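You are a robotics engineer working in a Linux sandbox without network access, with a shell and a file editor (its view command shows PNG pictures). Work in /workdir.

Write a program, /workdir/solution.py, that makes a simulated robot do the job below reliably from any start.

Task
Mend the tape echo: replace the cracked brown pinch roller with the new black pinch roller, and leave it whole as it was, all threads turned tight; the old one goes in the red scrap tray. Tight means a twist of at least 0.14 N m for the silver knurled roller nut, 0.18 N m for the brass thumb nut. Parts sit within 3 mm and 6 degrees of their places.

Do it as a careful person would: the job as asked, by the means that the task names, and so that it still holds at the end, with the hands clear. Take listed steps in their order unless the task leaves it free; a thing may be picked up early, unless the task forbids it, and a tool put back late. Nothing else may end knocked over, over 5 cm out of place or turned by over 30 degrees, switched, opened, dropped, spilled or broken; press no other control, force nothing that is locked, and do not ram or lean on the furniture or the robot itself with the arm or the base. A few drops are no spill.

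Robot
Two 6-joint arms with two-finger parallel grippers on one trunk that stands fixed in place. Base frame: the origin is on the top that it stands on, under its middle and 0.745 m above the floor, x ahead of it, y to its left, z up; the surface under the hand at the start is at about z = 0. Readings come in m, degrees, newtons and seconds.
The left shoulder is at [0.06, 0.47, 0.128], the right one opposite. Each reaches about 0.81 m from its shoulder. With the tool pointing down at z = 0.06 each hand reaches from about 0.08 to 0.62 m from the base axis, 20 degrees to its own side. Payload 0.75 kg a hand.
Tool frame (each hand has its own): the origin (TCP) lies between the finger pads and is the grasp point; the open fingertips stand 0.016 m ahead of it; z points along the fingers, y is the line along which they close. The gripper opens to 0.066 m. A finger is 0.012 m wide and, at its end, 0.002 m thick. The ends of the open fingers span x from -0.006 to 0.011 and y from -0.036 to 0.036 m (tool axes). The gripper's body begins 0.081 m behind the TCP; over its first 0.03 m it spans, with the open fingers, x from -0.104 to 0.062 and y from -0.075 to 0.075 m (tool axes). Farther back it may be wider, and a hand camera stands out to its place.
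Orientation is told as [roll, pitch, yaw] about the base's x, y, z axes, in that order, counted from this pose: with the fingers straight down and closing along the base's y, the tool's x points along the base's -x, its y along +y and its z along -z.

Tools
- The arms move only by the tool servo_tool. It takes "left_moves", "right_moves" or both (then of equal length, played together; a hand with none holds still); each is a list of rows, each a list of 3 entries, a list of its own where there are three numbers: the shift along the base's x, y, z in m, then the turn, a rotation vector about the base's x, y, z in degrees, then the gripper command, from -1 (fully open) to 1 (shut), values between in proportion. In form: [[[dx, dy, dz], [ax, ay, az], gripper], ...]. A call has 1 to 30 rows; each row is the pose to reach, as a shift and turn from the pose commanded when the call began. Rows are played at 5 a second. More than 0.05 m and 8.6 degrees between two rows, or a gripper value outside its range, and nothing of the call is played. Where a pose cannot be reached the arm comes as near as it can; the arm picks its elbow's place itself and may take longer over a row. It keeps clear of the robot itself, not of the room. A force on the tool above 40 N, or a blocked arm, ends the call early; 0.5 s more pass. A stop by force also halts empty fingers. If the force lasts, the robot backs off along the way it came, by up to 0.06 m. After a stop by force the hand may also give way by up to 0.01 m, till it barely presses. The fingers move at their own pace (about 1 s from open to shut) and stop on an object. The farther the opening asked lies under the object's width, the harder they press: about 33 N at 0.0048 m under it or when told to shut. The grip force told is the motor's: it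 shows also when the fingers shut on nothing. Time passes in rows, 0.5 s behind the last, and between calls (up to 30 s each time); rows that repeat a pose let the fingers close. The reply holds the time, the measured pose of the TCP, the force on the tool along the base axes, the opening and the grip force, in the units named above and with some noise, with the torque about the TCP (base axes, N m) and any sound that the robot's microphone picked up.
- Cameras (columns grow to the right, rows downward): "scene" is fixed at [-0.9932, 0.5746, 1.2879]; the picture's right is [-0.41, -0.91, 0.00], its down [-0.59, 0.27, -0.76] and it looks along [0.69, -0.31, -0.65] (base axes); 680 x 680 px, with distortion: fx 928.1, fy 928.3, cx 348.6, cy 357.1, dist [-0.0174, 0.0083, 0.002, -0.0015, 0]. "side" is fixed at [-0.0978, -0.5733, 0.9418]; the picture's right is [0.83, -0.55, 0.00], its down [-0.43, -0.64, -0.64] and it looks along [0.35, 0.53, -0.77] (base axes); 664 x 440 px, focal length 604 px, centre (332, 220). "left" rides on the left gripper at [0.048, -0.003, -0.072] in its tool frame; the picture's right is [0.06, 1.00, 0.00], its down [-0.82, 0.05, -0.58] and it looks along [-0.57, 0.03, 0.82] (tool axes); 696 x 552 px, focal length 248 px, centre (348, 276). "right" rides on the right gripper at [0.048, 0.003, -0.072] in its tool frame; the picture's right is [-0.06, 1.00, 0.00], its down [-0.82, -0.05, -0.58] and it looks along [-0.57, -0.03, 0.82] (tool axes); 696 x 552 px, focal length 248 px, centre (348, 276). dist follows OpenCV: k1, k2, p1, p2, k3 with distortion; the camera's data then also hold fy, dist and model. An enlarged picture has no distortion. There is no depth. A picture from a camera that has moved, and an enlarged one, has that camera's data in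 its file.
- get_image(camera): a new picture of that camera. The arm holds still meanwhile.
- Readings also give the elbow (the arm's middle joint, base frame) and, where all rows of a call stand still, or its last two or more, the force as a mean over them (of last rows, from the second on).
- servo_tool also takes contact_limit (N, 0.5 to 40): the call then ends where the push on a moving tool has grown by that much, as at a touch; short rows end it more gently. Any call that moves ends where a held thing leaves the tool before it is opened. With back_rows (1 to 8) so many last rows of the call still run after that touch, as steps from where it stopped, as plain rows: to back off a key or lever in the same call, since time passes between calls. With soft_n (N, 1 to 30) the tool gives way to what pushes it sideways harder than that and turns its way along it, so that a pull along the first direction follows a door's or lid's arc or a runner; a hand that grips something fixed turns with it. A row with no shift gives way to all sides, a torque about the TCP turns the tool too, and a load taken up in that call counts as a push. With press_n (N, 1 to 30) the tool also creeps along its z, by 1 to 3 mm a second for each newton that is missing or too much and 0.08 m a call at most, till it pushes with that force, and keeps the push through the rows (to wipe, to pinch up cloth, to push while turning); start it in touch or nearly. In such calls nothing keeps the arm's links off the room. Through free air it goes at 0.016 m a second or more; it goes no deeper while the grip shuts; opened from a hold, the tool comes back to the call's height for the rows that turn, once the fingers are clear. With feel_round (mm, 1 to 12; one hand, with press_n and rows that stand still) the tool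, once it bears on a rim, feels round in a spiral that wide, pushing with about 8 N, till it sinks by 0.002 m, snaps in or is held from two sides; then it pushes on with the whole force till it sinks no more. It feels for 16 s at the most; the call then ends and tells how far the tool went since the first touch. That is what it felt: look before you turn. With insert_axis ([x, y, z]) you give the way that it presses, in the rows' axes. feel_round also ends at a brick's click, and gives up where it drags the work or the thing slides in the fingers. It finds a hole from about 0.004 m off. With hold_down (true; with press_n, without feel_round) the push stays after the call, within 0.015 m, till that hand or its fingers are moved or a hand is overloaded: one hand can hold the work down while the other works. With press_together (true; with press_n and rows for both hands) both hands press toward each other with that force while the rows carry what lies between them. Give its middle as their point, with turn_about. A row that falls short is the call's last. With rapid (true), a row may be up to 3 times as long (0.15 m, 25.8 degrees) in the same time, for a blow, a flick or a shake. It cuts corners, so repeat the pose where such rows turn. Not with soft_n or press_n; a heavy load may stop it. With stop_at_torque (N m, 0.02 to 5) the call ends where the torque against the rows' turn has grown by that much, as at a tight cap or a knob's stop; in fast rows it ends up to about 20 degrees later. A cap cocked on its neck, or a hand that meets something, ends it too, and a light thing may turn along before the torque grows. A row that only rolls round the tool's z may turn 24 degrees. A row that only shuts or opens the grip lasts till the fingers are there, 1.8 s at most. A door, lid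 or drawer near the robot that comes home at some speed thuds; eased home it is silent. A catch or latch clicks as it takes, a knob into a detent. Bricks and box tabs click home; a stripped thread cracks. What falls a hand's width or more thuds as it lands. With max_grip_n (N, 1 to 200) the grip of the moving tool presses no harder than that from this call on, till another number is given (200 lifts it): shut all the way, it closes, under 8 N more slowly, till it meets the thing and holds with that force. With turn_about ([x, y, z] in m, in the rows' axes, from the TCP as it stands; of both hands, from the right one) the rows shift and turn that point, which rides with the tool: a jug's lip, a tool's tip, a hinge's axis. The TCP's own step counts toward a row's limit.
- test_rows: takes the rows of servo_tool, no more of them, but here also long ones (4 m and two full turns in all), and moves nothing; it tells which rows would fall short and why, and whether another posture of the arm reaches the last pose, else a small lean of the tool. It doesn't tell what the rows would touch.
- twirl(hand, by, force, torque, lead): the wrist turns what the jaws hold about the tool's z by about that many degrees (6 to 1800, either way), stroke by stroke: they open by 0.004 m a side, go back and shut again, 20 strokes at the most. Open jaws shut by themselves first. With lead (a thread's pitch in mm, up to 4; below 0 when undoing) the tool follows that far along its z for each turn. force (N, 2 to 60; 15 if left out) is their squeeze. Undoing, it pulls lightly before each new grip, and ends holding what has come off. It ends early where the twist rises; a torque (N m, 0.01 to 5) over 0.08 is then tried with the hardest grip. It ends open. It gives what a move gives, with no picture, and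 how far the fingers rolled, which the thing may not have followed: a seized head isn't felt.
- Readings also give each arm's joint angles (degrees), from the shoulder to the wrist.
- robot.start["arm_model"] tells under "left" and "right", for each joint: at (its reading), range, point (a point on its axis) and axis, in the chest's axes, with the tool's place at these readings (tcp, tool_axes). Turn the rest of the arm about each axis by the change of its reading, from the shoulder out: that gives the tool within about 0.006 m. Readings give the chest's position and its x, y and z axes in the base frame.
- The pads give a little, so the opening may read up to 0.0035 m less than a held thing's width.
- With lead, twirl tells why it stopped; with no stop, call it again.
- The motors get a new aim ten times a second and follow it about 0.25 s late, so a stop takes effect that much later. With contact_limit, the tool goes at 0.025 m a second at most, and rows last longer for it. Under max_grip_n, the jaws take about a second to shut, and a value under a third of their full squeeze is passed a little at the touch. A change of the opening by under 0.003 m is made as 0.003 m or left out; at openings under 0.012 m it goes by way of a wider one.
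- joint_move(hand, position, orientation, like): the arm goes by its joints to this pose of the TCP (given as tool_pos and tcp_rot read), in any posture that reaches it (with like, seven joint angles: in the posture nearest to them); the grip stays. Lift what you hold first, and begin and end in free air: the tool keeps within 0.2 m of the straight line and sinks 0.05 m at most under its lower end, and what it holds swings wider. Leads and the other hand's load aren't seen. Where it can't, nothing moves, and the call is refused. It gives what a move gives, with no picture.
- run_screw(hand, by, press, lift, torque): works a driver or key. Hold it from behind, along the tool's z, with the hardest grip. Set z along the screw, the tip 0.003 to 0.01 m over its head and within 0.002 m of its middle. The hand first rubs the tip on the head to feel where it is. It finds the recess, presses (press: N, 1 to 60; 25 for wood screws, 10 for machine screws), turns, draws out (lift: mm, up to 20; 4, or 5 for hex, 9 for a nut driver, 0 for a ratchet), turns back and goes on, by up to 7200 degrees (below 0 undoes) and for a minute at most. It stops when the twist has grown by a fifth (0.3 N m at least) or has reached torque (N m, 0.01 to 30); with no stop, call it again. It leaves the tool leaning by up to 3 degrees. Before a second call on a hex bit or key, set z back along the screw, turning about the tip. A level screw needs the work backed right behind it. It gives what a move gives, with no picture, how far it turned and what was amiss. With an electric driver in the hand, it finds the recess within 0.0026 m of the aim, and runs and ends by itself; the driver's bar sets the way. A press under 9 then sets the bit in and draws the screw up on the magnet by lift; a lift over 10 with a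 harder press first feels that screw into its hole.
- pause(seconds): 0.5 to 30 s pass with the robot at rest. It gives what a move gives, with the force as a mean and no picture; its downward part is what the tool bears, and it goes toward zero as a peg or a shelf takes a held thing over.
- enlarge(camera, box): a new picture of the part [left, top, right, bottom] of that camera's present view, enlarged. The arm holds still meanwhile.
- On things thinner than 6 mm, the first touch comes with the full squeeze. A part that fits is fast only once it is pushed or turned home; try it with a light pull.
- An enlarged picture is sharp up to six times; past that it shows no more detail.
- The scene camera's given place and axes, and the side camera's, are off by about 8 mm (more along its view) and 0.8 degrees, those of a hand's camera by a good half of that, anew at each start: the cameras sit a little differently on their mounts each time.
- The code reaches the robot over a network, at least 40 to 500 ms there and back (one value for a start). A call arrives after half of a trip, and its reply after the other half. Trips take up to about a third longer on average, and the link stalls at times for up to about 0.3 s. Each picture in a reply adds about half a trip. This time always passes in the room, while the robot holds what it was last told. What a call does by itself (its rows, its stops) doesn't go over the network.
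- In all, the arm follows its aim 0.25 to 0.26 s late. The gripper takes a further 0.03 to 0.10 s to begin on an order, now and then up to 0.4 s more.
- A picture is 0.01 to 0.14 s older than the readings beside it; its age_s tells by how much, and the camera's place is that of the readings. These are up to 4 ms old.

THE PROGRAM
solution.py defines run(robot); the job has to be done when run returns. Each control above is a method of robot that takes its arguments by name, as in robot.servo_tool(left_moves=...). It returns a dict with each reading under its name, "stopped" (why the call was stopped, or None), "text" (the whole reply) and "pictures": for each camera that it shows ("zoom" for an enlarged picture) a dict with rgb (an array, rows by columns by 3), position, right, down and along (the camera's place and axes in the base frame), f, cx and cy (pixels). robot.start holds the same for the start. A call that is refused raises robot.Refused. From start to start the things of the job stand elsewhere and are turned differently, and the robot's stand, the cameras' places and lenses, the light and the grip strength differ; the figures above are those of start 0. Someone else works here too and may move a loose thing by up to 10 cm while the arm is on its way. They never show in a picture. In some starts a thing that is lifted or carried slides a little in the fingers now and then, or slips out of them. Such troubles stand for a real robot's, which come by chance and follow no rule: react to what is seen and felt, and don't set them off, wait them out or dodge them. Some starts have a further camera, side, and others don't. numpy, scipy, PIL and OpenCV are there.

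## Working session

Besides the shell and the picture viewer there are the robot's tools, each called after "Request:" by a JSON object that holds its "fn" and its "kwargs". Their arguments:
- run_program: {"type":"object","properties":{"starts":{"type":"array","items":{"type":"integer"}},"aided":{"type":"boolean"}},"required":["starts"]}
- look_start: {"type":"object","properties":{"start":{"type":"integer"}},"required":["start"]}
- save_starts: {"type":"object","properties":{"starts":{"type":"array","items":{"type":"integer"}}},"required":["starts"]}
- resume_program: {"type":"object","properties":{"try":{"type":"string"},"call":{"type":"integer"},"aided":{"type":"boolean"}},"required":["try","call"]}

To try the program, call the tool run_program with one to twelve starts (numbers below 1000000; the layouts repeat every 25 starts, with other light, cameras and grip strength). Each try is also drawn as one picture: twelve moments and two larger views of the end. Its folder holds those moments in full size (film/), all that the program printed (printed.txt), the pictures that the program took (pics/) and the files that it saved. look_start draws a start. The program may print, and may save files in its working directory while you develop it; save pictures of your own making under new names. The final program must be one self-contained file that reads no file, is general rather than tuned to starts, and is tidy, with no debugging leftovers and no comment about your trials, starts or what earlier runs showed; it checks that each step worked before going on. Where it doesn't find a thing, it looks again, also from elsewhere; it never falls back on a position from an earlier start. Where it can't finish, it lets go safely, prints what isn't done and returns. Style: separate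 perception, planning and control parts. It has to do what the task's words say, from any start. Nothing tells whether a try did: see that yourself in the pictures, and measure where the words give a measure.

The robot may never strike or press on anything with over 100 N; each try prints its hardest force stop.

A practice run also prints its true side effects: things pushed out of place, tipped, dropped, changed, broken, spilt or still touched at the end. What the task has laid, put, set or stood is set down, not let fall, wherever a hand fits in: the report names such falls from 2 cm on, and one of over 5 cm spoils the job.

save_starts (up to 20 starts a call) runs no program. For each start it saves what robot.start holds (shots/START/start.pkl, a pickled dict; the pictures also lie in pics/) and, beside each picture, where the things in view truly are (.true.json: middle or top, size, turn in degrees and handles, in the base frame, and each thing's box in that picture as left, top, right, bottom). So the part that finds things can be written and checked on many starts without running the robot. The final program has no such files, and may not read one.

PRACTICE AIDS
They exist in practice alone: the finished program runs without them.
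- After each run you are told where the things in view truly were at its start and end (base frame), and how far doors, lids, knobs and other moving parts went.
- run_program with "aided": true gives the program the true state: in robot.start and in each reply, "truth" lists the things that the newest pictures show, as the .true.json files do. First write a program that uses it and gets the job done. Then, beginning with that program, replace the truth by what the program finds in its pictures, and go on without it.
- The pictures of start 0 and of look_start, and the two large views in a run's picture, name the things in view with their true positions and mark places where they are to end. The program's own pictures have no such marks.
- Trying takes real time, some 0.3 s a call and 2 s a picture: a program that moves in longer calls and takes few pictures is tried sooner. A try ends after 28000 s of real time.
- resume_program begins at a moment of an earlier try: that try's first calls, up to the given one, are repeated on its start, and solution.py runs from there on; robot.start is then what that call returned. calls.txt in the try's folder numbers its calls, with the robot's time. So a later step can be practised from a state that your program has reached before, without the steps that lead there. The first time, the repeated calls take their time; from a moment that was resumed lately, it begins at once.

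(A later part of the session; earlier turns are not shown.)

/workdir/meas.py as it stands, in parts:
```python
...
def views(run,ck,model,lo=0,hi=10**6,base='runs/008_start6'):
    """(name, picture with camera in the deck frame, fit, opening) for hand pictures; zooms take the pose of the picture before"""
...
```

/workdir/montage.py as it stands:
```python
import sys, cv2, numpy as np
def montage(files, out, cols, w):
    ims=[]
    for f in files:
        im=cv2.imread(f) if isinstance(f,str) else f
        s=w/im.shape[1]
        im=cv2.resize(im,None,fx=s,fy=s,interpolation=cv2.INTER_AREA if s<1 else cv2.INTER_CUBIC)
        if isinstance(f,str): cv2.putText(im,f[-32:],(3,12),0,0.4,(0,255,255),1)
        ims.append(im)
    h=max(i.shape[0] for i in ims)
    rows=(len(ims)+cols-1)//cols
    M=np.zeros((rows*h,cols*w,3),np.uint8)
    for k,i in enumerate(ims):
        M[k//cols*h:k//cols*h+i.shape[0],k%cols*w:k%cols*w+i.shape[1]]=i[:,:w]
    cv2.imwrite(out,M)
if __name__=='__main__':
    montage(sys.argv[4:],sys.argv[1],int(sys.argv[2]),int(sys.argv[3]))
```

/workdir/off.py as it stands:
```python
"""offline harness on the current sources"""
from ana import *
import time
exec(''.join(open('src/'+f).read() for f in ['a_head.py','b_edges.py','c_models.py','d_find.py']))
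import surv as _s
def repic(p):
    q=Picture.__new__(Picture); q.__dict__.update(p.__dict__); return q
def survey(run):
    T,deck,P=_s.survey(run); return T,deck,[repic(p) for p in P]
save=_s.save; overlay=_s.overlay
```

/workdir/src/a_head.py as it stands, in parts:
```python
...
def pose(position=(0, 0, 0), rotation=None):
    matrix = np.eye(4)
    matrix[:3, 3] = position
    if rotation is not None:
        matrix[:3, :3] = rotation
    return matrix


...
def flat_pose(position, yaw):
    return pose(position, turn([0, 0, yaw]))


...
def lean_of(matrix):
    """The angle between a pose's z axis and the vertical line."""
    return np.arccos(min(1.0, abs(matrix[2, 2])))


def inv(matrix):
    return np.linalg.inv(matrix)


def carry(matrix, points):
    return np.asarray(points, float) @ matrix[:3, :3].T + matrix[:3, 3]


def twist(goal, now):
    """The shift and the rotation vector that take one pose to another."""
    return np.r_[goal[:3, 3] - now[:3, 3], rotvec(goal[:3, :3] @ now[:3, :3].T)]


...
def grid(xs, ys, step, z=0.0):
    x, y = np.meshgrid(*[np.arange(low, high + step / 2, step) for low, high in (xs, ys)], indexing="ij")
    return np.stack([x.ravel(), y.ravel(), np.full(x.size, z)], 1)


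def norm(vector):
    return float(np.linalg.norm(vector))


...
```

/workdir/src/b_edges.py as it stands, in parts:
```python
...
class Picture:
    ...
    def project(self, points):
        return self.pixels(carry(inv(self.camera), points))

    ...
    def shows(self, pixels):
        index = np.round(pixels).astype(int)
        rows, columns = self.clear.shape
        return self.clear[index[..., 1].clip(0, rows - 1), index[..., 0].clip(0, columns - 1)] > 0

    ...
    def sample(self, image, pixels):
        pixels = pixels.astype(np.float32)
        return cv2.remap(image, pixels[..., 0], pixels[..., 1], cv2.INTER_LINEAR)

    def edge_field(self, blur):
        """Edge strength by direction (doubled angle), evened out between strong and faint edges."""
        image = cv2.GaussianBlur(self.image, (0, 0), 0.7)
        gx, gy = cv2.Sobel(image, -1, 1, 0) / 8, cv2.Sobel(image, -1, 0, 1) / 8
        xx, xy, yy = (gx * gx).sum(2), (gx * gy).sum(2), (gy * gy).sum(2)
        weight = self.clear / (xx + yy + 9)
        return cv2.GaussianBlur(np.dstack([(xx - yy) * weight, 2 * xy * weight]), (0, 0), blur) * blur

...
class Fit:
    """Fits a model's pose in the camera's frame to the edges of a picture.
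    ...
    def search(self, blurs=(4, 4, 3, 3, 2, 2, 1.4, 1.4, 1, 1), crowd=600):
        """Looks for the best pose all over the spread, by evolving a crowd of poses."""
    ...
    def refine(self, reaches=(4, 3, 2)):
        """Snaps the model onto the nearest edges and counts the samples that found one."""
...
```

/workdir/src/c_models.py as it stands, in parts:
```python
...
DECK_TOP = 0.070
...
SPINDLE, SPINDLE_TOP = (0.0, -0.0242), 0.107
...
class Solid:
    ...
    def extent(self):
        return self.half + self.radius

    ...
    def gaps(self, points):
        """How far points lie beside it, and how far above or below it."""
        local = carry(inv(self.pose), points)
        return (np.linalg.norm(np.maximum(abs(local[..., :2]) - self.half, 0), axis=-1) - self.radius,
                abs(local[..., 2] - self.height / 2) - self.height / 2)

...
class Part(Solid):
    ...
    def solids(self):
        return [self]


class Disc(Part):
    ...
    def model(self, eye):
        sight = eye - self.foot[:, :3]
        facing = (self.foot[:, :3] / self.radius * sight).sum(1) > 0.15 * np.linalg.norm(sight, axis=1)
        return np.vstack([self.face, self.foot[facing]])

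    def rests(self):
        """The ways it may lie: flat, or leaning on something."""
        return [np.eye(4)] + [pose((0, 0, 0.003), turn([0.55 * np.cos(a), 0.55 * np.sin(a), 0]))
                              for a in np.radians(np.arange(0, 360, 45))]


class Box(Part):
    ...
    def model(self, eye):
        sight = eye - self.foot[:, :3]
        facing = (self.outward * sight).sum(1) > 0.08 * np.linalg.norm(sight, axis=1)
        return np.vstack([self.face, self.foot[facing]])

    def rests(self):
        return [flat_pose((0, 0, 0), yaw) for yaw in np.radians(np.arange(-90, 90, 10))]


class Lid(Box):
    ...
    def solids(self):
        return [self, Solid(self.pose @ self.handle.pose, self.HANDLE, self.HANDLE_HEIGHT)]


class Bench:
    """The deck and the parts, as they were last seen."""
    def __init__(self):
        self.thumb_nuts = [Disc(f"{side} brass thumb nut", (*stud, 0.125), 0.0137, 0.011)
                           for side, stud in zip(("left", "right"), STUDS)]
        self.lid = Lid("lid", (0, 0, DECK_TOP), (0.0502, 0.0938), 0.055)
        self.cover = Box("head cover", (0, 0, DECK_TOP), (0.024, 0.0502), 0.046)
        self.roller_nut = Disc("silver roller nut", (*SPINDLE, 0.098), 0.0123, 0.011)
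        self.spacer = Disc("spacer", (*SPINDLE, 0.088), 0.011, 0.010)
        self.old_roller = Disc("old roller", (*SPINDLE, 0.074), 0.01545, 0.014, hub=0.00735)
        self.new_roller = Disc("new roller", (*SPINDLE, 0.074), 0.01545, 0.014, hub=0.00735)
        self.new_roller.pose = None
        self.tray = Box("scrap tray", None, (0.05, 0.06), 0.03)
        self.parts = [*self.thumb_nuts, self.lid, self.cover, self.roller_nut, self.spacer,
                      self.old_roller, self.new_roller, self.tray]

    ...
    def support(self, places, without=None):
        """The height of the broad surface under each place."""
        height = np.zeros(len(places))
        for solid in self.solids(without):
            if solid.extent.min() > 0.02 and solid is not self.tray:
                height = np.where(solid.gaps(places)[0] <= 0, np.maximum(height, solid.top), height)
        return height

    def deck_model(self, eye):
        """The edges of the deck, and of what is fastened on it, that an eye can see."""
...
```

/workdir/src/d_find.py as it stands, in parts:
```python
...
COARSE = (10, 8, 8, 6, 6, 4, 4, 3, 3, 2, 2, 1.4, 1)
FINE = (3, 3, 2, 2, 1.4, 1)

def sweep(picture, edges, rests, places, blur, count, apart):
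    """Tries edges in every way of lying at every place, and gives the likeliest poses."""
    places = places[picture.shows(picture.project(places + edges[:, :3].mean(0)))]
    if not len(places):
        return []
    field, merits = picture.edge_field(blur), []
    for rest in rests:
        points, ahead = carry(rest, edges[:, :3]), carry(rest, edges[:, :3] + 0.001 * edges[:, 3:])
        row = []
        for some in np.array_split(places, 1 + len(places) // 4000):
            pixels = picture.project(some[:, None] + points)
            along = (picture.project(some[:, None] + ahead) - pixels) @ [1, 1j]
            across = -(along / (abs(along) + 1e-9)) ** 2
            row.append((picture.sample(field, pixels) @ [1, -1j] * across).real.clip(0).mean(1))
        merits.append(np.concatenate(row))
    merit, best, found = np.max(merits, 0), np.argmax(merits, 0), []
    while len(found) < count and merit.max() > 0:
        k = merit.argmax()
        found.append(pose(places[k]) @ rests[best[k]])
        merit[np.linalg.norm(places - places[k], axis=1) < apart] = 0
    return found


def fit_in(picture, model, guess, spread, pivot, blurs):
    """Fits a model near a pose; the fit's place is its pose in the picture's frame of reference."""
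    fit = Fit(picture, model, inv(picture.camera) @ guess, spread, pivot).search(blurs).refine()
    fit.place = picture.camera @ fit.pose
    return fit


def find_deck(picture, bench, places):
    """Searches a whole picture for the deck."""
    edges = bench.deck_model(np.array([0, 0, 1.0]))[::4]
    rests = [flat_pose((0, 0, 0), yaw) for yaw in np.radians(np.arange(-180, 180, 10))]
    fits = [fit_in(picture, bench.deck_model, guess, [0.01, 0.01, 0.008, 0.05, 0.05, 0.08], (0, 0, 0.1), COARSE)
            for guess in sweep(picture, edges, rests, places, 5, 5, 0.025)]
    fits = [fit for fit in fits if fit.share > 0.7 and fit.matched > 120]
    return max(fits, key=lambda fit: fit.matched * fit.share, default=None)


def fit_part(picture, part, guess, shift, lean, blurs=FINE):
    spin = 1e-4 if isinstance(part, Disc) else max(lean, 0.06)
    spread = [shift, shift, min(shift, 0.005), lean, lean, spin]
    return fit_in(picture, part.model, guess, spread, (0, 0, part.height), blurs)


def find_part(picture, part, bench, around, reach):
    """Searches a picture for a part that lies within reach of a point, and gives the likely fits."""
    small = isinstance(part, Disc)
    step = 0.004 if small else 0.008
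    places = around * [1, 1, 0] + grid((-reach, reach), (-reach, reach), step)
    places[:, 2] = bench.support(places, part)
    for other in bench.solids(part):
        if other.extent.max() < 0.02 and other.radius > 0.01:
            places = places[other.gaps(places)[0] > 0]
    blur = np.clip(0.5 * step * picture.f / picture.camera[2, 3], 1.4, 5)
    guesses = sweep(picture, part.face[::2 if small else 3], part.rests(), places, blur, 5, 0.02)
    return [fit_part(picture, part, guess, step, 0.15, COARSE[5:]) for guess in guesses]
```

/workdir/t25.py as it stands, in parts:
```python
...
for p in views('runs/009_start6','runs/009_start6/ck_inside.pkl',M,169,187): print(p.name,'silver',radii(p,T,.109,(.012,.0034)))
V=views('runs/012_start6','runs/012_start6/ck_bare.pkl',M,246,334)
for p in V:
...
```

```bash
cd /workdir && python3 montage.py /tmp/m.png 6 320 $(for s in 0 3 4 9 14 18; do ls runs/013_start$s/pics/*left.png | tail -2 | head -1; done) $(for s in 0 3 4 9 14 18; do ls runs/013_start$s/pics/*left.png | tail -1; done) $(for s in 0 3 4 9 14 18; do ls runs/013_start$s/pics/*zoom.png | tail -1; done)
python3 - <<'E'
from off import *
for s in (0,3,4,9,14,18):
    T,deck,P=survey(f'runs/013_start{s}'); B=Bench(); r=carry(inv(deck),T['new black pinch roller']['centre'])
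    for k in (2,3,6,7,8,9,10,11):
        p=P[k]; p.camera=inv(deck)@p.camera; t=time.time()
        F=find_part(p,B.new_roller,B,carry(inv(deck),[.25,-.35,0]),.25)
        print(s,k,'%.1fs'%(time.time()-t),' '.join('%s%.2f/%d(%d,%d)'%('*' if norm((carry(f.place,[0,0,.007])-r)[:2])<.012 else '',f.share,f.matched,1e3*norm(carry(f.place,[0,0,.007])-r),np.degrees(lean_of(f.place))) for f in F))
E
```

```text
0 2 1.5s 0.88/77(13,6) 0.83/91(201,63) 0.91/99(182,63) 0.59/64(344,51) 0.75/82(218,63)
0 3 1.2s 0.82/89(317,33) 0.95/104(295,36) 0.82/89(331,33) 0.71/77(281,40) 0.79/78(212,43)
0 6 1.3s *0.82/73(9,22) 0.97/106(257,47) 0.81/88(282,44) 0.79/87(255,48) 0.93/101(260,47)
0 7 1.3s 0.94/91(15,3) 0.81/88(453,36) 0.81/88(463,36) 0.81/89(442,36) 0.61/65(294,12)
0 8 1.3s 0.96/103(17,1) 0.48/52(58,60) 0.96/103(14,2) 0.75/83(56,56) 0.40/43(42,8)
0 9 1.3s 0.96/104(20,0) 0.64/70(67,44) 0.83/91(56,44) 0.45/49(93,55) 0.81/88(56,50)
0 10 1.2s 0.84/74(12,2) 0.81/88(253,53) 0.81/88(233,53) 0.78/75(270,53) 0.84/81(281,37)
0 11 1.1s 0.90/97(169,43) 0.89/96(135,43) 0.87/95(188,43) 0.68/73(127,43) 0.87/95(118,43)
3 2 1.4s 0.93/101(388,50) 0.86/95(403,50) 0.92/100(271,50) 0.70/77(351,37) 0.91/99(374,50)
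3 3 1.2s 0.85/93(249,44) 0.90/98(242,44) 0.83/91(267,43) 0.77/84(243,38) 0.92/100(277,44)
3 6 1.3s 0.92/101(311,41) 0.92/100(328,40) 0.67/73(356,35) 0.94/103(294,43) 0.92/100(257,41)
3 7 1.3s 0.55/53(185,40) 0.55/60(106,53) 0.74/81(161,51) *0.45/48(6,20) 0.82/89(304,53)
3 8 1.2s *0.93/101(7,34) 0.58/63(250,34) 0.58/63(129,55) 0.52/56(141,32) 0.45/48(142,33)
3 9 1.2s *0.94/101(7,34) 0.52/57(138,56) 0.81/88(181,47) 0.56/61(154,57) 0.81/88(178,47)
3 10 1.1s 0.85/93(242,37) 0.72/78(290,30) 0.81/88(306,37) 0.96/106(324,36) 0.91/99(281,36)
3 11 1.1s 0.55/60(307,28) 0.86/94(285,25) 0.86/94(273,25) 0.94/101(265,25) 0.93/101(258,25)
4 2 1.3s 0.84/92(405,42) 0.88/97(394,41) 0.69/61(294,22) 0.70/76(18,52) 0.93/101(299,47)
4 3 1.1s 0.74/81(398,38) 0.66/72(271,52) 0.94/103(270,56) 0.94/103(274,56) 0.91/99(280,56)
4 6 1.3s 0.88/97(314,41) 0.94/102(303,41) 0.99/108(269,45) 0.96/105(297,45) 0.90/98(285,46)
4 7 1.3s 0.57/50(384,8) 0.80/70(282,22) 0.47/51(20,67) 0.49/53(100,58) 0.82/89(111,58)
4 8 1.2s *0.90/98(9,35) 0.93/101(371,59) 0.93/101(163,74) 0.66/71(285,26) *0.90/98(7,35)
4 9 1.2s 0.75/79(12,32) 0.47/51(197,49) 0.50/55(146,50) 0.99/109(281,58) 0.44/48(177,49)
4 10 1.2s 1.00/110(268,36) 0.95/104(271,35) 1.00/109(267,36) 0.99/109(267,36) 1.00/109(268,36)
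4 11 1.1s 0.95/104(278,25) 0.93/101(249,25) 0.94/102(256,25) 0.55/60(256,39) 1.00/109(273,25)
9 2 1.2s *0.76/67(11,45) *0.95/100(5,1) 0.83/90(135,61) 0.81/89(164,61) 0.57/58(260,58)
9 3 1.1s *0.89/95(6,0) 0.80/88(322,48) 0.83/91(212,60) 0.61/66(84,56) 0.89/97(198,60)
9 6 1.3s 0.81/88(273,44) 0.91/99(259,44) 0.85/93(324,40) 0.69/75(273,45) 0.78/85(278,41)
9 7 1.2s *0.93/98(8,3) *0.93/98(4,3) 0.83/91(92,51) *0.96/102(5,2) 0.82/89(93,51)
9 8 1.2s *0.92/96(4,3) 0.57/62(164,45) 0.56/61(177,45) 0.49/53(89,48) 0.94/103(105,57)
9 9 1.2s *0.93/99(11,1) 0.54/59(89,35) 0.52/57(88,36) 0.43/47(108,69) 0.37/40(136,65)
9 10 1.2s 0.78/76(363,35) *0.86/76(4,14) 0.81/88(273,41) 0.96/105(281,37) 0.81/88(292,42)
9 11 1.1s 0.81/88(286,30) 0.81/88(306,30) 0.81/88(272,30) 0.83/91(201,38) 0.83/90(323,30)
14 2 1.3s *0.96/103(9,0) 0.68/64(256,48) 0.93/102(307,52) 0.89/97(315,52) 0.88/97(337,52)
14 3 1.1s 0.90/98(305,52) 0.84/92(299,52) 0.89/97(280,53) 0.85/93(295,52) 0.86/94(279,53)
14 6 1.3s 0.97/106(310,41) 0.91/99(297,44) 0.87/95(288,44) 0.85/93(278,44) 0.80/88(279,45)
14 7 1.2s *0.96/103(7,0) 0.62/55(242,25) 0.64/70(73,56) 0.59/64(87,44) 0.49/53(92,39)
14 8 1.3s *0.93/82(7,37) 0.46/50(122,54) *0.95/98(5,1) 0.66/71(140,41) 0.81/88(301,65)
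14 9 1.2s 0.92/95(12,46) 0.46/50(105,54) 0.92/101(117,56) 0.80/88(305,46) 0.88/97(292,55)
14 10 1.2s 0.89/97(304,34) 0.80/88(315,35) 0.96/105(296,34) 0.99/108(281,34) 1.00/109(289,34)
14 11 1.1s 0.63/69(268,28) 0.97/106(279,24) 0.60/65(266,32) 0.55/60(267,55) 0.87/95(281,24)
18 2 1.3s *0.96/102(10,1) 0.81/89(299,52) 0.91/99(331,52) 0.53/58(313,43) 0.62/48(199,28)
18 3 1.2s 0.92/101(258,44) 0.52/57(253,45) 0.83/90(248,44) 0.86/95(245,44) 0.94/102(246,43)
18 6 1.3s 0.88/75(392,33) *0.96/102(11,0) 0.93/101(285,41) 0.91/99(302,41) 0.84/92(255,45)
18 7 1.3s *0.93/99(8,1) 0.92/100(80,63) 0.85/93(138,63) 0.57/62(85,42) 0.84/92(107,63)
18 8 1.2s *0.96/100(8,1) 0.72/78(354,60) 0.90/98(151,66) *0.95/99(8,0) 0.51/55(263,48)
18 9 1.3s *0.97/102(11,1) 0.52/57(123,70) 0.83/90(86,54) 0.84/92(289,56) 0.82/89(266,64)
18 10 1.3s 0.82/89(342,37) 0.72/78(247,46) 0.88/97(329,37) 0.64/70(284,32) 0.80/87(308,38)
18 11 1.2s 0.94/102(304,27) 0.51/56(321,50) 0.95/104(292,27) 0.88/96(284,27) 0.53/58(337,35)
```

View /tmp/m.png

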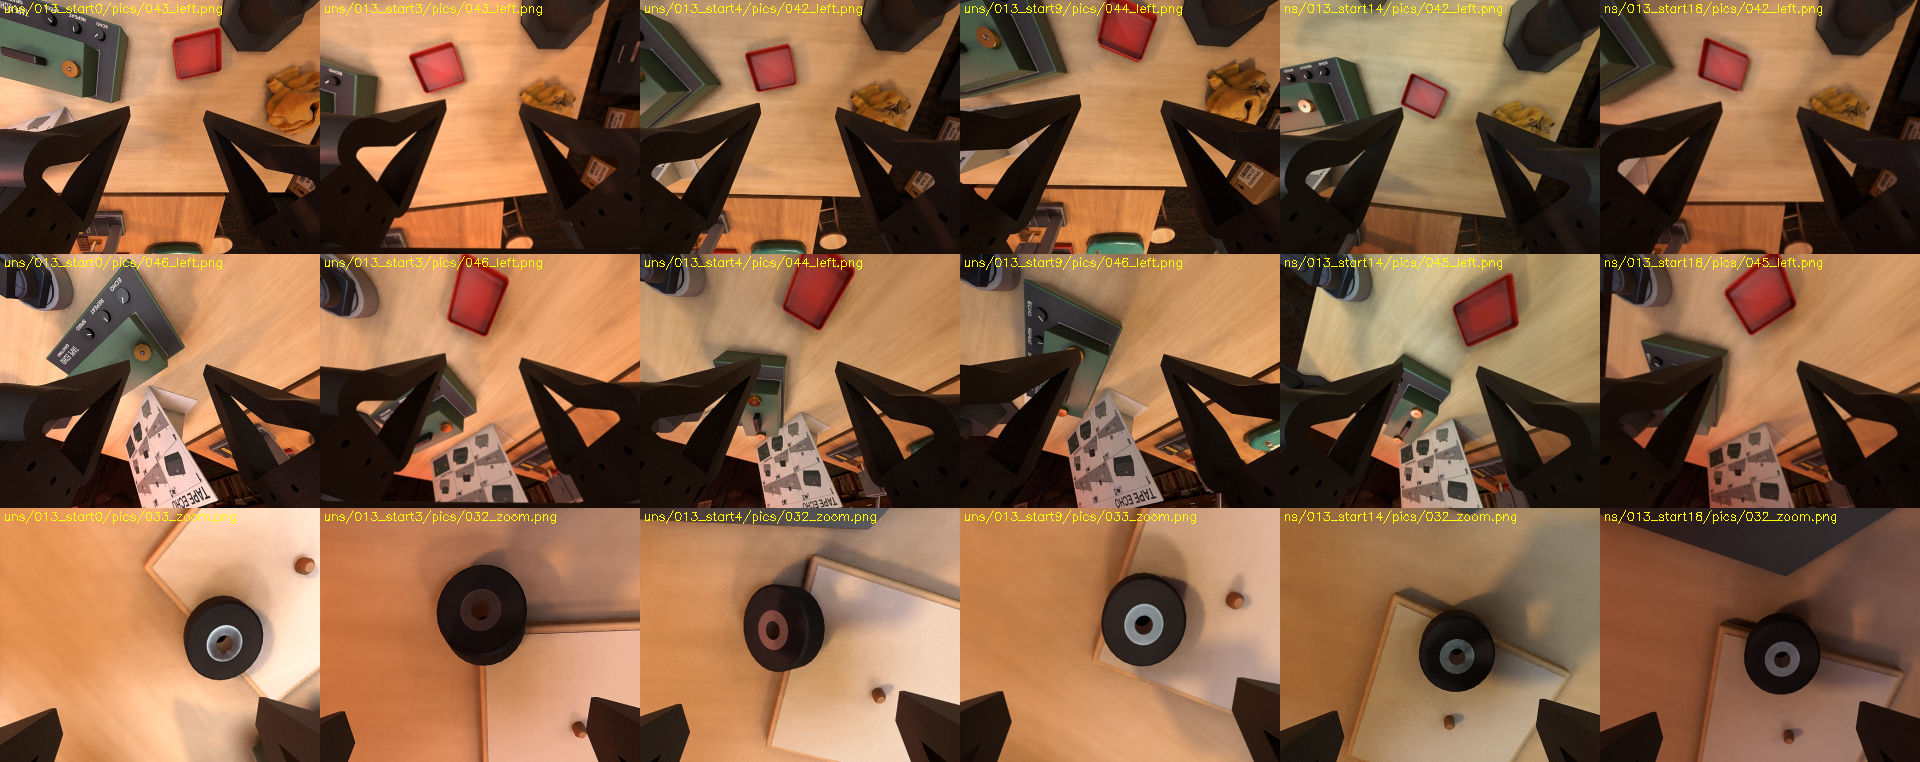

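```bash
cd /workdir && python3 - <<'E'
s=open('src/d_find.py').read()
a=s.index('def sweep'); b=s.index('def fit_in')
s=s[:a]+'''def sweep(picture, model, rests, places, blur, count, apart):
    """Tries a model in every way of lying at every place, and gives the likeliest poses."""
    eye = picture.camera[:3, 3]
    steep = np.linalg.norm((eye - places)[:, :2], axis=1) < 1.1 * (eye - places)[:, 2]
    places = places[steep & picture.shows(picture.project(places))]
    field = picture.edge_field(blur)
    merits = np.zeros((len(rests), len(places)))
    tiles = np.floor(places[:, :2] / 0.08) @ [1, 100]
    for tile in np.unique(tiles):
        some = places[tiles == tile]
        for k, rest in enumerate(rests):
            edges = model(carry(inv(rest), eye - some.mean(0)))[::3]
            pixels = picture.project(some[:, None] + carry(rest, edges[:, :3]))
            along = picture.project(some[:, None] + carry(rest, edges[:, :3] + 0.001 * edges[:, 3:])) - pixels
            along = along @ [1, 1j]
            across = -(along / (abs(along) + 1e-9)) ** 2
            agreement = (picture.sample(field, pixels) @ [1, -1j] * across).real.clip(0)
            merits[k, tiles == tile] = agreement.mean(1) - abs((agreement * across).mean(1)) * LOPSIDED
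    merit, found = merits.max(0), []
    while len(found) < count and (merit > 0).any():
        k = merit.argmax()
        found.append(pose(places[k]) @ rests[merits[:, k].argmax()]); found[-1]=(found[-1],merit[k])
        merit[np.linalg.norm(places - places[k], axis=1) < apart] = 0
    return found


'''+s[b:]
open('src/d_find.py','w').write(s)
E
cat > t_disc.py <<'E'
from off import *
import meas
cases=[]
for s in (0,3,4,9,14,18):
    T,deck,P=survey(f'runs/013_start{s}'); r=carry(inv(deck),T['new black pinch roller']['centre'])
    for k in (2,6,7,8,9):
        p=P[k]; p.camera=inv(deck)@p.camera; B=Bench(); cases.append((f'{s}/{k}',p,B,B.new_roller,r))
V={p.name:repic(p) for p in meas.views('runs/012_start6','runs/012_start6/ck_bare.pkl',meas.deck_model(False,(),False),322,334)}
for k in ('382_right','379_right','369_right'):
    for name,r in (('roller_nut',(.034,.032,.075)),('spacer',(-.042,.024,.075))):
        B=Bench()
        for q in B.parts: q.pose=None
        cases.append((k+name,V[k],B,getattr(B,name),np.array(r)))
def test(LOP,bl,plain=False):
    globals()['LOPSIDED']=LOP; import off; off.LOPSIDED=LOP; out=[]
    for tag,p,B,part,r in cases:
        if not p.shows(p.project(r)): continue
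        places=r*[1,1,0]+grid((-.25,.25),(-.25,.25),.004)+[.0013,.0017,0]; places[:,2]=np.maximum(B.support(places,part),.005)
        for o in B.solids(part):
            if o.extent.max()<.02 and o.radius>.01: places=places[o.gaps(places)[0]>0]
        G=sweep(p,part.model,part.rests(),places,bl*.004*p.f/(p.camera[2,3]-r[2]),12,.02)
        k=[i for i,(g,m) in enumerate(G) if norm((carry(g,[0,0,.007])-r)[:2])<.016]
        out.append('%s:%s'%(tag[:7],'%d(%.2f/%.2f)'%(k[0],G[k[0]][1],max(m for i,(g,m) in enumerate(G) if i not in k)) if k else '-'))
    print(LOP,bl,' '.join(out))
if __name__=='__main__':
    test(0,.4); test(1,.4); test(1,.3)
E
time python3 t_disc.py
```

```text
0 0.4 0/2:0(0.81/0.39) 0/6:0(0.84/0.54) 0/7:0(0.80/0.42) 0/8:1(0.48/0.87) 0/9:- 3/2:1(0.60/0.61) 3/6:6(0.65/0.77) 3/7:2(0.53/0.62) 3/8:0(0.54/0.41) 3/9:0(0.65/0.52) 4/2:0(0.62/0.48) 4/6:1(0.60/0.60) 4/7:1(0.59/0.65) 4/8:0(0.71/0.40) 4/9:0(0.77/0.49) 9/2:0(0.86/0.41) 9/7:0(0.87/0.44) 9/8:0(0.87/0.49) 9/9:0(0.85/0.64) 14/2:0(0.69/0.65) 14/6:6(0.45/0.61) 14/7:0(0.73/0.66) 14/8:0(0.92/0.37) 14/9:0(0.83/0.44) 18/2:0(0.71/0.51) 18/6:0(0.75/0.65) 18/7:0(0.69/0.47) 18/8:0(0.71/0.39) 18/9:0(0.86/0.44) 382_rig:3(0.85/0.89) 382_rig:4(0.96/1.05) 379_rig:0(1.66/1.48) 369_rig:10(0.82/1.13) 369_rig:-
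1 0.4 0/2:0(0.78/0.33) 0/6:0(0.75/0.34) 0/7:0(0.75/0.32) 0/8:1(0.35/0.73) 0/9:8(0.18/0.54) 3/2:0(0.49/0.48) 3/6:0(0.55/0.51) 3/7:1(0.43/0.49) 3/8:0(0.46/0.27) 3/9:0(0.54/0.32) 4/2:0(0.50/0.30) 4/6:0(0.55/0.31) 4/7:1(0.41/0.63) 4/8:0(0.46/0.28) 4/9:0(0.64/0.31) 9/2:0(0.73/0.33) 9/7:0(0.73/0.29) 9/8:0(0.70/0.34) 9/9:0(0.73/0.35) 14/2:1(0.57/0.59) 14/6:1(0.33/0.55) 14/7:0(0.61/0.59) 14/8:0(0.88/0.28) 14/9:0(0.69/0.25) 18/2:0(0.58/0.42) 18/6:0(0.67/0.60) 18/7:0(0.51/0.31) 18/8:0(0.61/0.24) 18/9:0(0.77/0.26) 382_rig:1(0.67/0.72) 382_rig:0(0.73/0.61) 379_rig:0(1.27/0.67) 369_rig:5(0.48/0.62) 369_rig:0(0.68/0.53)
1 0.3 0/2:0(0.61/0.27) 0/6:0(0.60/0.29) 0/7:0(0.58/0.25) 0/8:1(0.27/0.58) 0/9:3(0.19/0.43) 3/2:0(0.39/0.38) 3/6:0(0.44/0.41) 3/7:1(0.33/0.38) 3/8:0(0.36/0.21) 3/9:0(0.43/0.25) 4/2:0(0.39/0.24) 4/6:0(0.44/0.26) 4/7:1(0.32/0.51) 4/8:0(0.36/0.22) 4/9:0(0.52/0.23) 9/2:0(0.58/0.26) 9/7:0(0.58/0.23) 9/8:0(0.55/0.26) 9/9:0(0.59/0.28) 14/2:1(0.45/0.47) 14/6:1(0.28/0.43) 14/7:0(0.49/0.48) 14/8:0(0.70/0.22) 14/9:0(0.54/0.20) 18/2:0(0.46/0.34) 18/6:0(0.53/0.49) 18/7:0(0.40/0.24) 18/8:0(0.47/0.20) 18/9:0(0.61/0.20) 382_rig:0(0.57/0.57) 382_rig:0(0.60/0.52) 379_rig:0(1.09/0.53) 369_rig:3(0.42/0.48) 369_rig:0(0.54/0.46)
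real	0m36.615s
user	0m36.035s
sys	0m0.548s
```

```bash
cd /workdir && sed -i 's/; found\[-1\]=(found\[-1\],merit\[k\])//; s/ \* LOPSIDED//' src/d_find.py && python3 - <<'E'
from off import *
import meas
B=Bench()
V={p.name:repic(p) for p in meas.views('runs/012_start6','runs/012_start6/ck_bare.pkl',meas.deck_model(False,(),False),192,320)}
def t(k,part,zs,held):
    p=V[k]; tool=p.camera@inv(p.mount); out=[]
    for dz,lean in ((.003,.1),(.003,.02),(.0003,.02)):
        g=pose((*SPINDLE,zs)) if zs else pose((tool[0,3],tool[1,3],tool[2,3]-held))
        f=fit_in(p,part.model,g,[.002,.002,dz,lean,lean,1e-4],(0,0,part.height),FINE)
        c=f.place[:3,3]-([*SPINDLE,0] if zs or held else 0); h=carry(inv(tool),f.place[:3,3])
        out.append('%s h%s l%.1f s%.2f'%((c*1e3).round(1),(h*1e3).round(1),np.degrees(lean_of(f.place)),f.share))
    print(k,part.name[:6],' | '.join(out))
for k in ('230_right','233_right','237_right'): t(k,B.roller_nut,.098,0)
for k in ('277_right','278_zoom','285_right','286_zoom'): t(k,B.roller_nut,0,.0155)
for k in ('290_right','291_zoom','298_right','305_right'): t(k,B.spacer,.088,0)
for k in ('308_right','311_right','317_right','318_zoom','325_right','326_zoom'): t(k,B.spacer,0,.017)
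for k in ('330_right','331_zoom','338_right','345_right'): t(k,B.old_roller,.074,0)
for k in ('348_right','350_right','353_right','357_right','358_zoom','365_right','366_zoom'): t(k,B.old_roller,0,.017)
E
```

```text
230_right silver [ 0.1 -0.9 97.2] h[26.   0.3 84.8] l4.0 s0.93 | [ 0.3 -0.2 96.4] h[25.2  0.1 85.6] l0.3 s0.93 | [ 0.2 -0.3 97.8] h[25.4  0.2 84.2] l0.6 s0.93
233_right silver [-0.2  0.  98.8] h[ 0.6 -0.7 41.3] l4.1 s0.92 | [ 0.2  0.2 97.6] h[ 0.4 -1.1 42.5] l1.5 s0.88 | [ 0.2  0.1 97.9] h[ 0.6 -1.  42.2] l1.6 s0.86
237_right silver [-0.2  0.1 98.4] h[ 0.7 -1.1 14.5] l2.9 s0.96 | [-0.1  0.  98.4] h[ 0.8 -1.3 14.5] l2.0 s0.98 | [-0.1  0.1 98.2] h[ 0.7 -1.3 14.7] l2.0 s0.96
277_right silver [  1.    3.3 148.2] h[-0.6  0.1 15.8] l2.7 s0.83 | [  0.9   3.5 148.1] h[-0.8  0.1 16. ] l1.5 s0.79 | [  0.9   3.3 148.4] h[-0.6  0.1 15.7] l1.9 s0.77
278_zoom silver [  1.    3.3 148.1] h[-0.7 -0.1 15.8] l1.6 s0.83 | [  1.    3.3 148.2] h[-0.6 -0.1 15.8] l1.4 s0.79 | [  1.    3.3 148.2] h[-0.6 -0.1 15.7] l1.3 s0.79
285_right silver [ 25.4  56.9 102. ] h[10.7  0.3 24.4] l5.1 s0.35 | [26.9 57.4 99.6] h[ 9.2  0.8 26.8] l0.2 s0.38 | [ 26.9  57.2 110.8] h[ 9.3  0.6 15.6] l0.4 s0.35
286_zoom silver [ 31.9  56.4 100.6] h[ 4.  -0.1 25.6] l10.4 s0.23 | [32.1 56.8 99.6] h[ 3.9  0.3 26.7] l0.6 s0.19 | [ 29.6  57.  110.8] h[ 6.5  0.5 15.5] l1.9 s0.19
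290_right spacer [-0.  -0.4 89.3] h[-2.  -3.3 60.6] l1.4 s0.89 | [ 0.  -0.5 89.3] h[-1.9 -3.4 60.6] l0.6 s0.91 | [ 0.1 -0.2 88.2] h[-2.3 -3.5 61.7] l0.4 s0.90
291_zoom spacer [ 0.1 -0.2 88.7] h[-2.2 -3.5 61.3] l0.9 s0.72 | [ 0.1 -0.2 88.7] h[-2.2 -3.5 61.3] l0.8 s0.72 | [ 0.1 -0.2 88.5] h[-2.3 -3.5 61.5] l0.8 s0.72
298_right spacer [-0.  -0.1 88.3] h[ 0.8 -3.  38. ] l1.7 s0.87 | [-0.  -0.2 88.3] h[ 0.9 -3.  38. ] l1.0 s0.88 | [-0.  -0.1 88.1] h[ 0.8 -3.1 38.2] l1.0 s0.88
305_right spacer [-0.5  0.  87.8] h[-0.  -3.6 17.4] l2.0 s0.89 | [-0.5 -0.  87.9] h[ 0.1 -3.6 17.4] l1.4 s0.87 | [-0.5 -0.1 87.9] h[ 0.1 -3.6 17.3] l1.4 s0.87
308_right spacer [-0.6  0.1 97.6] h[-1.5 -0.4 17.5] l1.0 s0.98 | [-0.6  0.1 97.6] h[-1.5 -0.4 17.4] l0.5 s0.98 | [-0.7 -0.1 97.9] h[-1.4 -0.3 17.1] l0.4 s0.98
311_right spacer [ -0.5   0.5 104.7] h[-1.6 -0.5 17.5] l1.5 s0.94 | [ -0.7   0.5 104.8] h[-1.5 -0.3 17.4] l0.7 s0.92 | [ -0.7   0.3 105.1] h[-1.4 -0.3 17.1] l0.6 s0.92
317_right spacer [ -4.3  -0.2 146.6] h[-1.5 -0.3 17.1] l1.2 s0.94 | [ -4.4  -0.3 146.6] h[-1.5 -0.3 17.1] l0.7 s0.97 | [ -4.4  -0.3 146.7] h[-1.4 -0.3 17. ] l0.6 s0.97
318_zoom spacer [ -4.3   0.1 146.3] h[-1.7 -0.3 17.6] l0.8 s0.91 | [ -4.3   0.1 146.3] h[-1.7 -0.3 17.6] l0.8 s0.91 | [ -4.3   0.  146.5] h[-1.6 -0.3 17.5] l0.8 s0.91
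325_right spacer [-50.   46.4  99.3] h[ 2.1  4.7 20.3] l2.6 s0.33 | [-50.6  46.2 100.4] h[ 2.8  4.5 19.3] l0.4 s0.26 | [-51.2  46.4 102.8] h[ 3.5  4.5 16.9] l0.2 s0.25
326_zoom spacer [-46.4  48.6  96.5] h[-1.6  7.1 22.8] l8.9 s0.21 | [-47.3  48.9  98.9] h[-0.6  7.2 20.4] l0.6 s0.23 | [-50.7  47.9 102.6] h[ 3.  6. 17.] l0.8 s0.14
330_right old ro [-0.5 -1.3 77.8] h[-2.  -4.6 70.5] l1.2 s0.84 | [-0.3 -1.4 77.7] h[-1.9 -4.8 70.5] l0.3 s0.83 | [ 0.1 -0.3 74.3] h[-3.1 -5.3 73.9] l0.4 s0.68
331_zoom old ro [-0.3 -1.2 77.6] h[-2.1 -4.8 70.7] l1.7 s0.67 | [-0.3 -1.5 77.9] h[-1.8 -4.7 70.4] l0.7 s0.61 | [-0.   0.2 74.2] h[-3.6 -5.1 74.1] l1.2 s0.51
338_right old ro [-0.4 -0.9 75.9] h[ 0.4 -5.  34.6] l2.0 s0.79 | [-0.4 -1.  75.9] h[ 0.5 -5.  34.5] l1.5 s0.82 | [-0.2 -0.5 74.4] h[-0.  -5.2 36. ] l1.1 s0.76
345_right old ro [-0.4 -0.8 75.3] h[ 1.4 -3.9 15.6] l2.2 s0.70 | [-0.4 -1.  75.3] h[ 1.6 -3.9 15.6] l1.6 s0.69 | [-0.4 -0.5 74.4] h[ 1.1 -3.9 16.5] l1.9 s0.63
348_right old ro [-0.7 -0.9 80.8] h[-1.  -0.2 16.3] l2.0 s0.85 | [-0.7 -0.8 80.7] h[-1.2 -0.2 16.4] l1.5 s0.84 | [-0.7 -0.7 80.5] h[-1.3 -0.3 16.6] l1.5 s0.81
350_right old ro [-0.6 -0.4 88.5] h[-1.3 -0.3 16.6] l1.5 s0.80 | [-0.6 -0.3 88.4] h[-1.4 -0.3 16.7] l1.2 s0.80 | [-0.6 -0.2 88.3] h[-1.5 -0.3 16.8] l1.2 s0.80
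353_right old ro [-0.5 -0.3 96.4] h[-1.4 -0.5 15.8] l2.9 s0.72 | [-0.7 -0.3 95.5] h[-1.5 -0.3 16.7] l1.0 s0.85 | [-0.7 -0.2 95.3] h[-1.5 -0.3 16.8] l0.9 s0.85
357_right old ro [ -3.8   2.1 149.9] h[-1.4 -0.3 16.8] l0.8 s0.90 | [ -3.8   2.1 149.9] h[-1.5 -0.3 16.8] l0.6 s0.90 | [ -3.8   2.2 149.8] h[-1.5 -0.3 16.9] l0.7 s0.91
358_zoom old ro [ -3.8   1.9 150.2] h[-1.3 -0.3 16.6] l1.2 s0.70 | [ -3.8   2.  150.2] h[-1.3 -0.3 16.6] l1.1 s0.70 | [ -3.8   2.  150.2] h[-1.3 -0.3 16.6] l1.1 s0.71
365_right old ro [-108.8  -71.7   93.7] h[ 1.6  9.8 26.8] l19.2 s0.47 | [-104.4  -73.1   91.5] h[-3.   8.6 28.6] l0.3 s0.34 | [-112.   -78.4  103.8] h[ 5.8  2.6 17.5] l0.4 s0.28
366_zoom old ro [-109.4  -76.4   99. ] h[ 2.9  4.9 21.9] l8.9 s0.16 | [-103.5  -78.3  106.2] h[-2.3  2.5 14.3] l1.9 s0.23 | [-105.8  -77.9  103.5] h[-0.3  3.1 17.1] l1.2 s0.18
```

```bash
cd /workdir && python3 - <<'E'
s=open('src/d_find.py').read()
a=s.index('def fit_in')
s=s[:a]+'''def fit_in(picture, model, guess, spread, pivot, blurs):
    """Fits a model near a guessed pose."""
    fit = Fit(picture, model, inv(picture.camera) @ guess, spread, pivot).search(blurs).refine()
    fit.place = picture.camera @ fit.pose
    return fit


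def find_deck(picture, bench, places):
    """Searches a whole picture for the deck."""
    rests = [flat_pose((0, 0, -DECK_TOP), yaw) for yaw in np.radians(np.arange(-180, 180, 10))]
    fits = [fit_in(picture, bench.deck_model, guess, [0.01, 0.01, 0.008, 0.05, 0.05, 0.08], (0, 0, 0.1), COARSE)
            for guess in sweep(picture, bench.deck_model, rests, places + [0, 0, DECK_TOP], 5, 5, 0.025)]
    fits = [fit for fit in fits if fit.share > 0.82 and fit.matched > 170]
    return max(fits, key=lambda fit: fit.matched * fit.share ** 2, default=None)


def fit_part(picture, part, guess, shift, height, lean, blurs=FINE):
    """Fits a part near a guessed pose, and gives None unless most of its edges are there."""
    spin = 1e-4 if isinstance(part, Disc) else max(lean, 10 * shift)
    fit = fit_in(picture, part.model, guess, [shift, shift, height, lean, lean, spin], (0, 0, part.height), blurs)
    return fit if fit.share > 0.6 and fit.matched > 35 else None


def likely_poses(picture, part, bench, around, reach):
    """Where in a picture a part might lie, within reach of a point."""
    step = 0.004 if isinstance(part, Disc) else 0.008
    places = around * [1, 1, 0] + grid((-reach, reach), (-reach, reach), step)
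    places[:, 2] = np.maximum(bench.support(places, part), 0.004)
    for other in bench.solids(part):
        if other.radius > 0.01:
            places = places[(other.gaps(places)[0] > 0.008) | (places[:, 2] > other.top)]
    blur = np.clip(0.4 * step * picture.f / (picture.camera[2, 3] - 0.03), 1.2, 5)
    return sweep(picture, part.model, part.rests(), places, blur, 4, 0.02)


class TableMap:
    """How far each place on the table lies from anything that is not bare table."""

    CELL, REACH = 0.004, 0.8

    def __init__(self, pictures):
        span = (-self.REACH, self.REACH)
        places = grid(span, span, self.CELL)
        side = round(np.sqrt(len(places)))
        bare = np.any([self._bare(picture, places) for picture in pictures], 0).reshape(side, side)
        self.room = cv2.distanceTransform(bare.astype(np.uint8), cv2.DIST_L2, 5) * self.CELL

    def _bare(self, picture, places):
        """Bare table shows as a wide, smooth, bright and warm patch."""
        shade = cv2.GaussianBlur(np.log(picture.image + 12), (0, 0), 0.9)
        slope = np.sqrt((cv2.Sobel(shade, -1, 1, 0) ** 2 + cv2.Sobel(shade, -1, 0, 1) ** 2).mean(2)) / 8
        smooth = cv2.erode((slope < 0.016).astype(np.uint8) & picture.clear, np.ones((3, 3)))
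        labels = cv2.connectedComponents(smooth, connectivity=4)[1]
        sight = places - picture.camera[:3, 3]
        pixels = picture.project(places)
        shown = picture.shows(pixels) & (np.linalg.norm(sight[:, :2], axis=1) < -1.5 * sight[:, 2])
        patch = np.zeros(len(places), int)
        patch[shown] = labels[tuple(np.round(pixels[shown]).astype(int).T[::-1])]
        bare = np.zeros(len(places), bool)
        bright = np.percentile(picture.image[picture.clear > 0, 0], 85)
        for label in np.flatnonzero(np.bincount(patch) * self.CELL ** 2 > 0.015):
            red, green, blue = np.median(picture.image[labels == label], 0)
            if label and red > 0.55 * bright and red > 0.9 * green and red > 1.15 * blue:
                bare |= patch == label
        return bare

    def room_at(self, points):
        index = np.round((points[..., :2] + self.REACH) / self.CELL).astype(int).clip(0, len(self.room) - 1)
        return self.room[index[..., 0], index[..., 1]]
'''
open('src/d_find.py','w').write(s)
E
python3 - <<'E'
from off import *
ims=[]
for s in (0,3,4,9,14,18):
    T,deck,P=survey(f'runs/013_start{s}'); B=Bench()
    r=[]
    for k in (2,6,7):
        p=P[k]; c=p.camera; p.camera=p.raw; f=find_deck(p,B,grid((.1,.5),(-.45,.25),.012)); p.camera=c
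        r.append(f and (round(np.degrees(twist(f.place,deck)[5])),f.matched,round(f.share,2)))
    print(s,r)
    t=time.time(); M=TableMap([P[k] for k in (2,8,9)]); print(time.time()-t)
    im=(M.room[::-1,::-1]*3000).clip(0,255).astype(np.uint8); im=np.dstack([im,im,(M.room[::-1,::-1]>0)*np.uint8(255)])[30:230,130:400]; ims.append(cv2.resize(im,None,fx=2,fy=2))
    p=P[-2]; p.camera=inv(deck)@p.camera; tr=carry(inv(deck),T['red scrap tray']['centre'])
    G=likely_poses(p,B.tray,B,tr,.25); F=[fit_in(p,B.tray.model,g,[.008,.008,.008,.05,.05,.1],(0,0,.03),COARSE[3:]) for g in G]
    print('   tray',[((1e3*(f.place[:3,3]-tr*[1,1,0])).round(),f.matched,round(f.share,2)) for f in F])
save('/tmp/m.png',np.vstack([np.hstack(ims[:3]),np.hstack(ims[3:])]))
E
```

```text
0 [(-1, 277, 0.92), (-1, 190, 0.92), None]
0.12837862968444824
   tray [(array([-10.,  -3.,  -2.]), 126, 0.93), (array([-10.,  -3.,  -1.]), 126, 0.93), (array([-10.,  -3.,  -2.]), 125, 0.93), (array([-97.,  88.,   1.]), 62, 0.41)]
3 [(2, 246, 0.99), (2, 226, 0.99), (2, 317, 0.99)]
0.11800885200500488
   tray [(array([ 20., -33.,  -6.]), 127, 0.91), (array([ 25., -13.,  20.]), 65, 0.66), (array([  9., -36.,   2.]), 102, 0.76), (array([ 25., -14.,  19.]), 66, 0.67)]
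4 [(1, 254, 0.98), (1, 197, 0.9), (1, 340, 0.99)]
0.12231612205505371
   tray [(array([ -8.,   4., -14.]), 102, 0.93), (array([-12.,  15.,   3.]), 99, 0.73), (array([ -85., -157.,   72.]), 86, 0.54), (array([10.,  8., 10.]), 82, 0.75)]
9 [(-1, 264, 0.99), None, (-1, 187, 0.89)]
0.11603260040283203
   tray [(array([-16.,   2.,  -7.]), 120, 0.96), (array([-22.,   7.,   4.]), 94, 0.93), (array([-16.,   9.,  26.]), 88, 0.9), (array([ -18., -204.,   53.]), 111, 0.73)]
14 [None, (-3, 208, 0.99), (-3, 285, 0.99)]
0.11955571174621582
   tray [(array([ 26.,  12., -25.]), 108, 0.98), (array([37., 11., -2.]), 81, 0.8), (array([ 16.,  25., -10.]), 75, 0.68), (array([ -39., -173.,   63.]), 99, 0.71)]
18 [(-2, 279, 1.0), (-2, 268, 0.99), None]
0.11704349517822266
   tray [(array([  3.,  -8., -18.]), 97, 0.88), (array([  4.,  -5., -11.]), 83, 0.75), (array([ -72., -141.,   76.]), 57, 0.41), (array([23., -7.,  4.]), 80, 0.73)]
```

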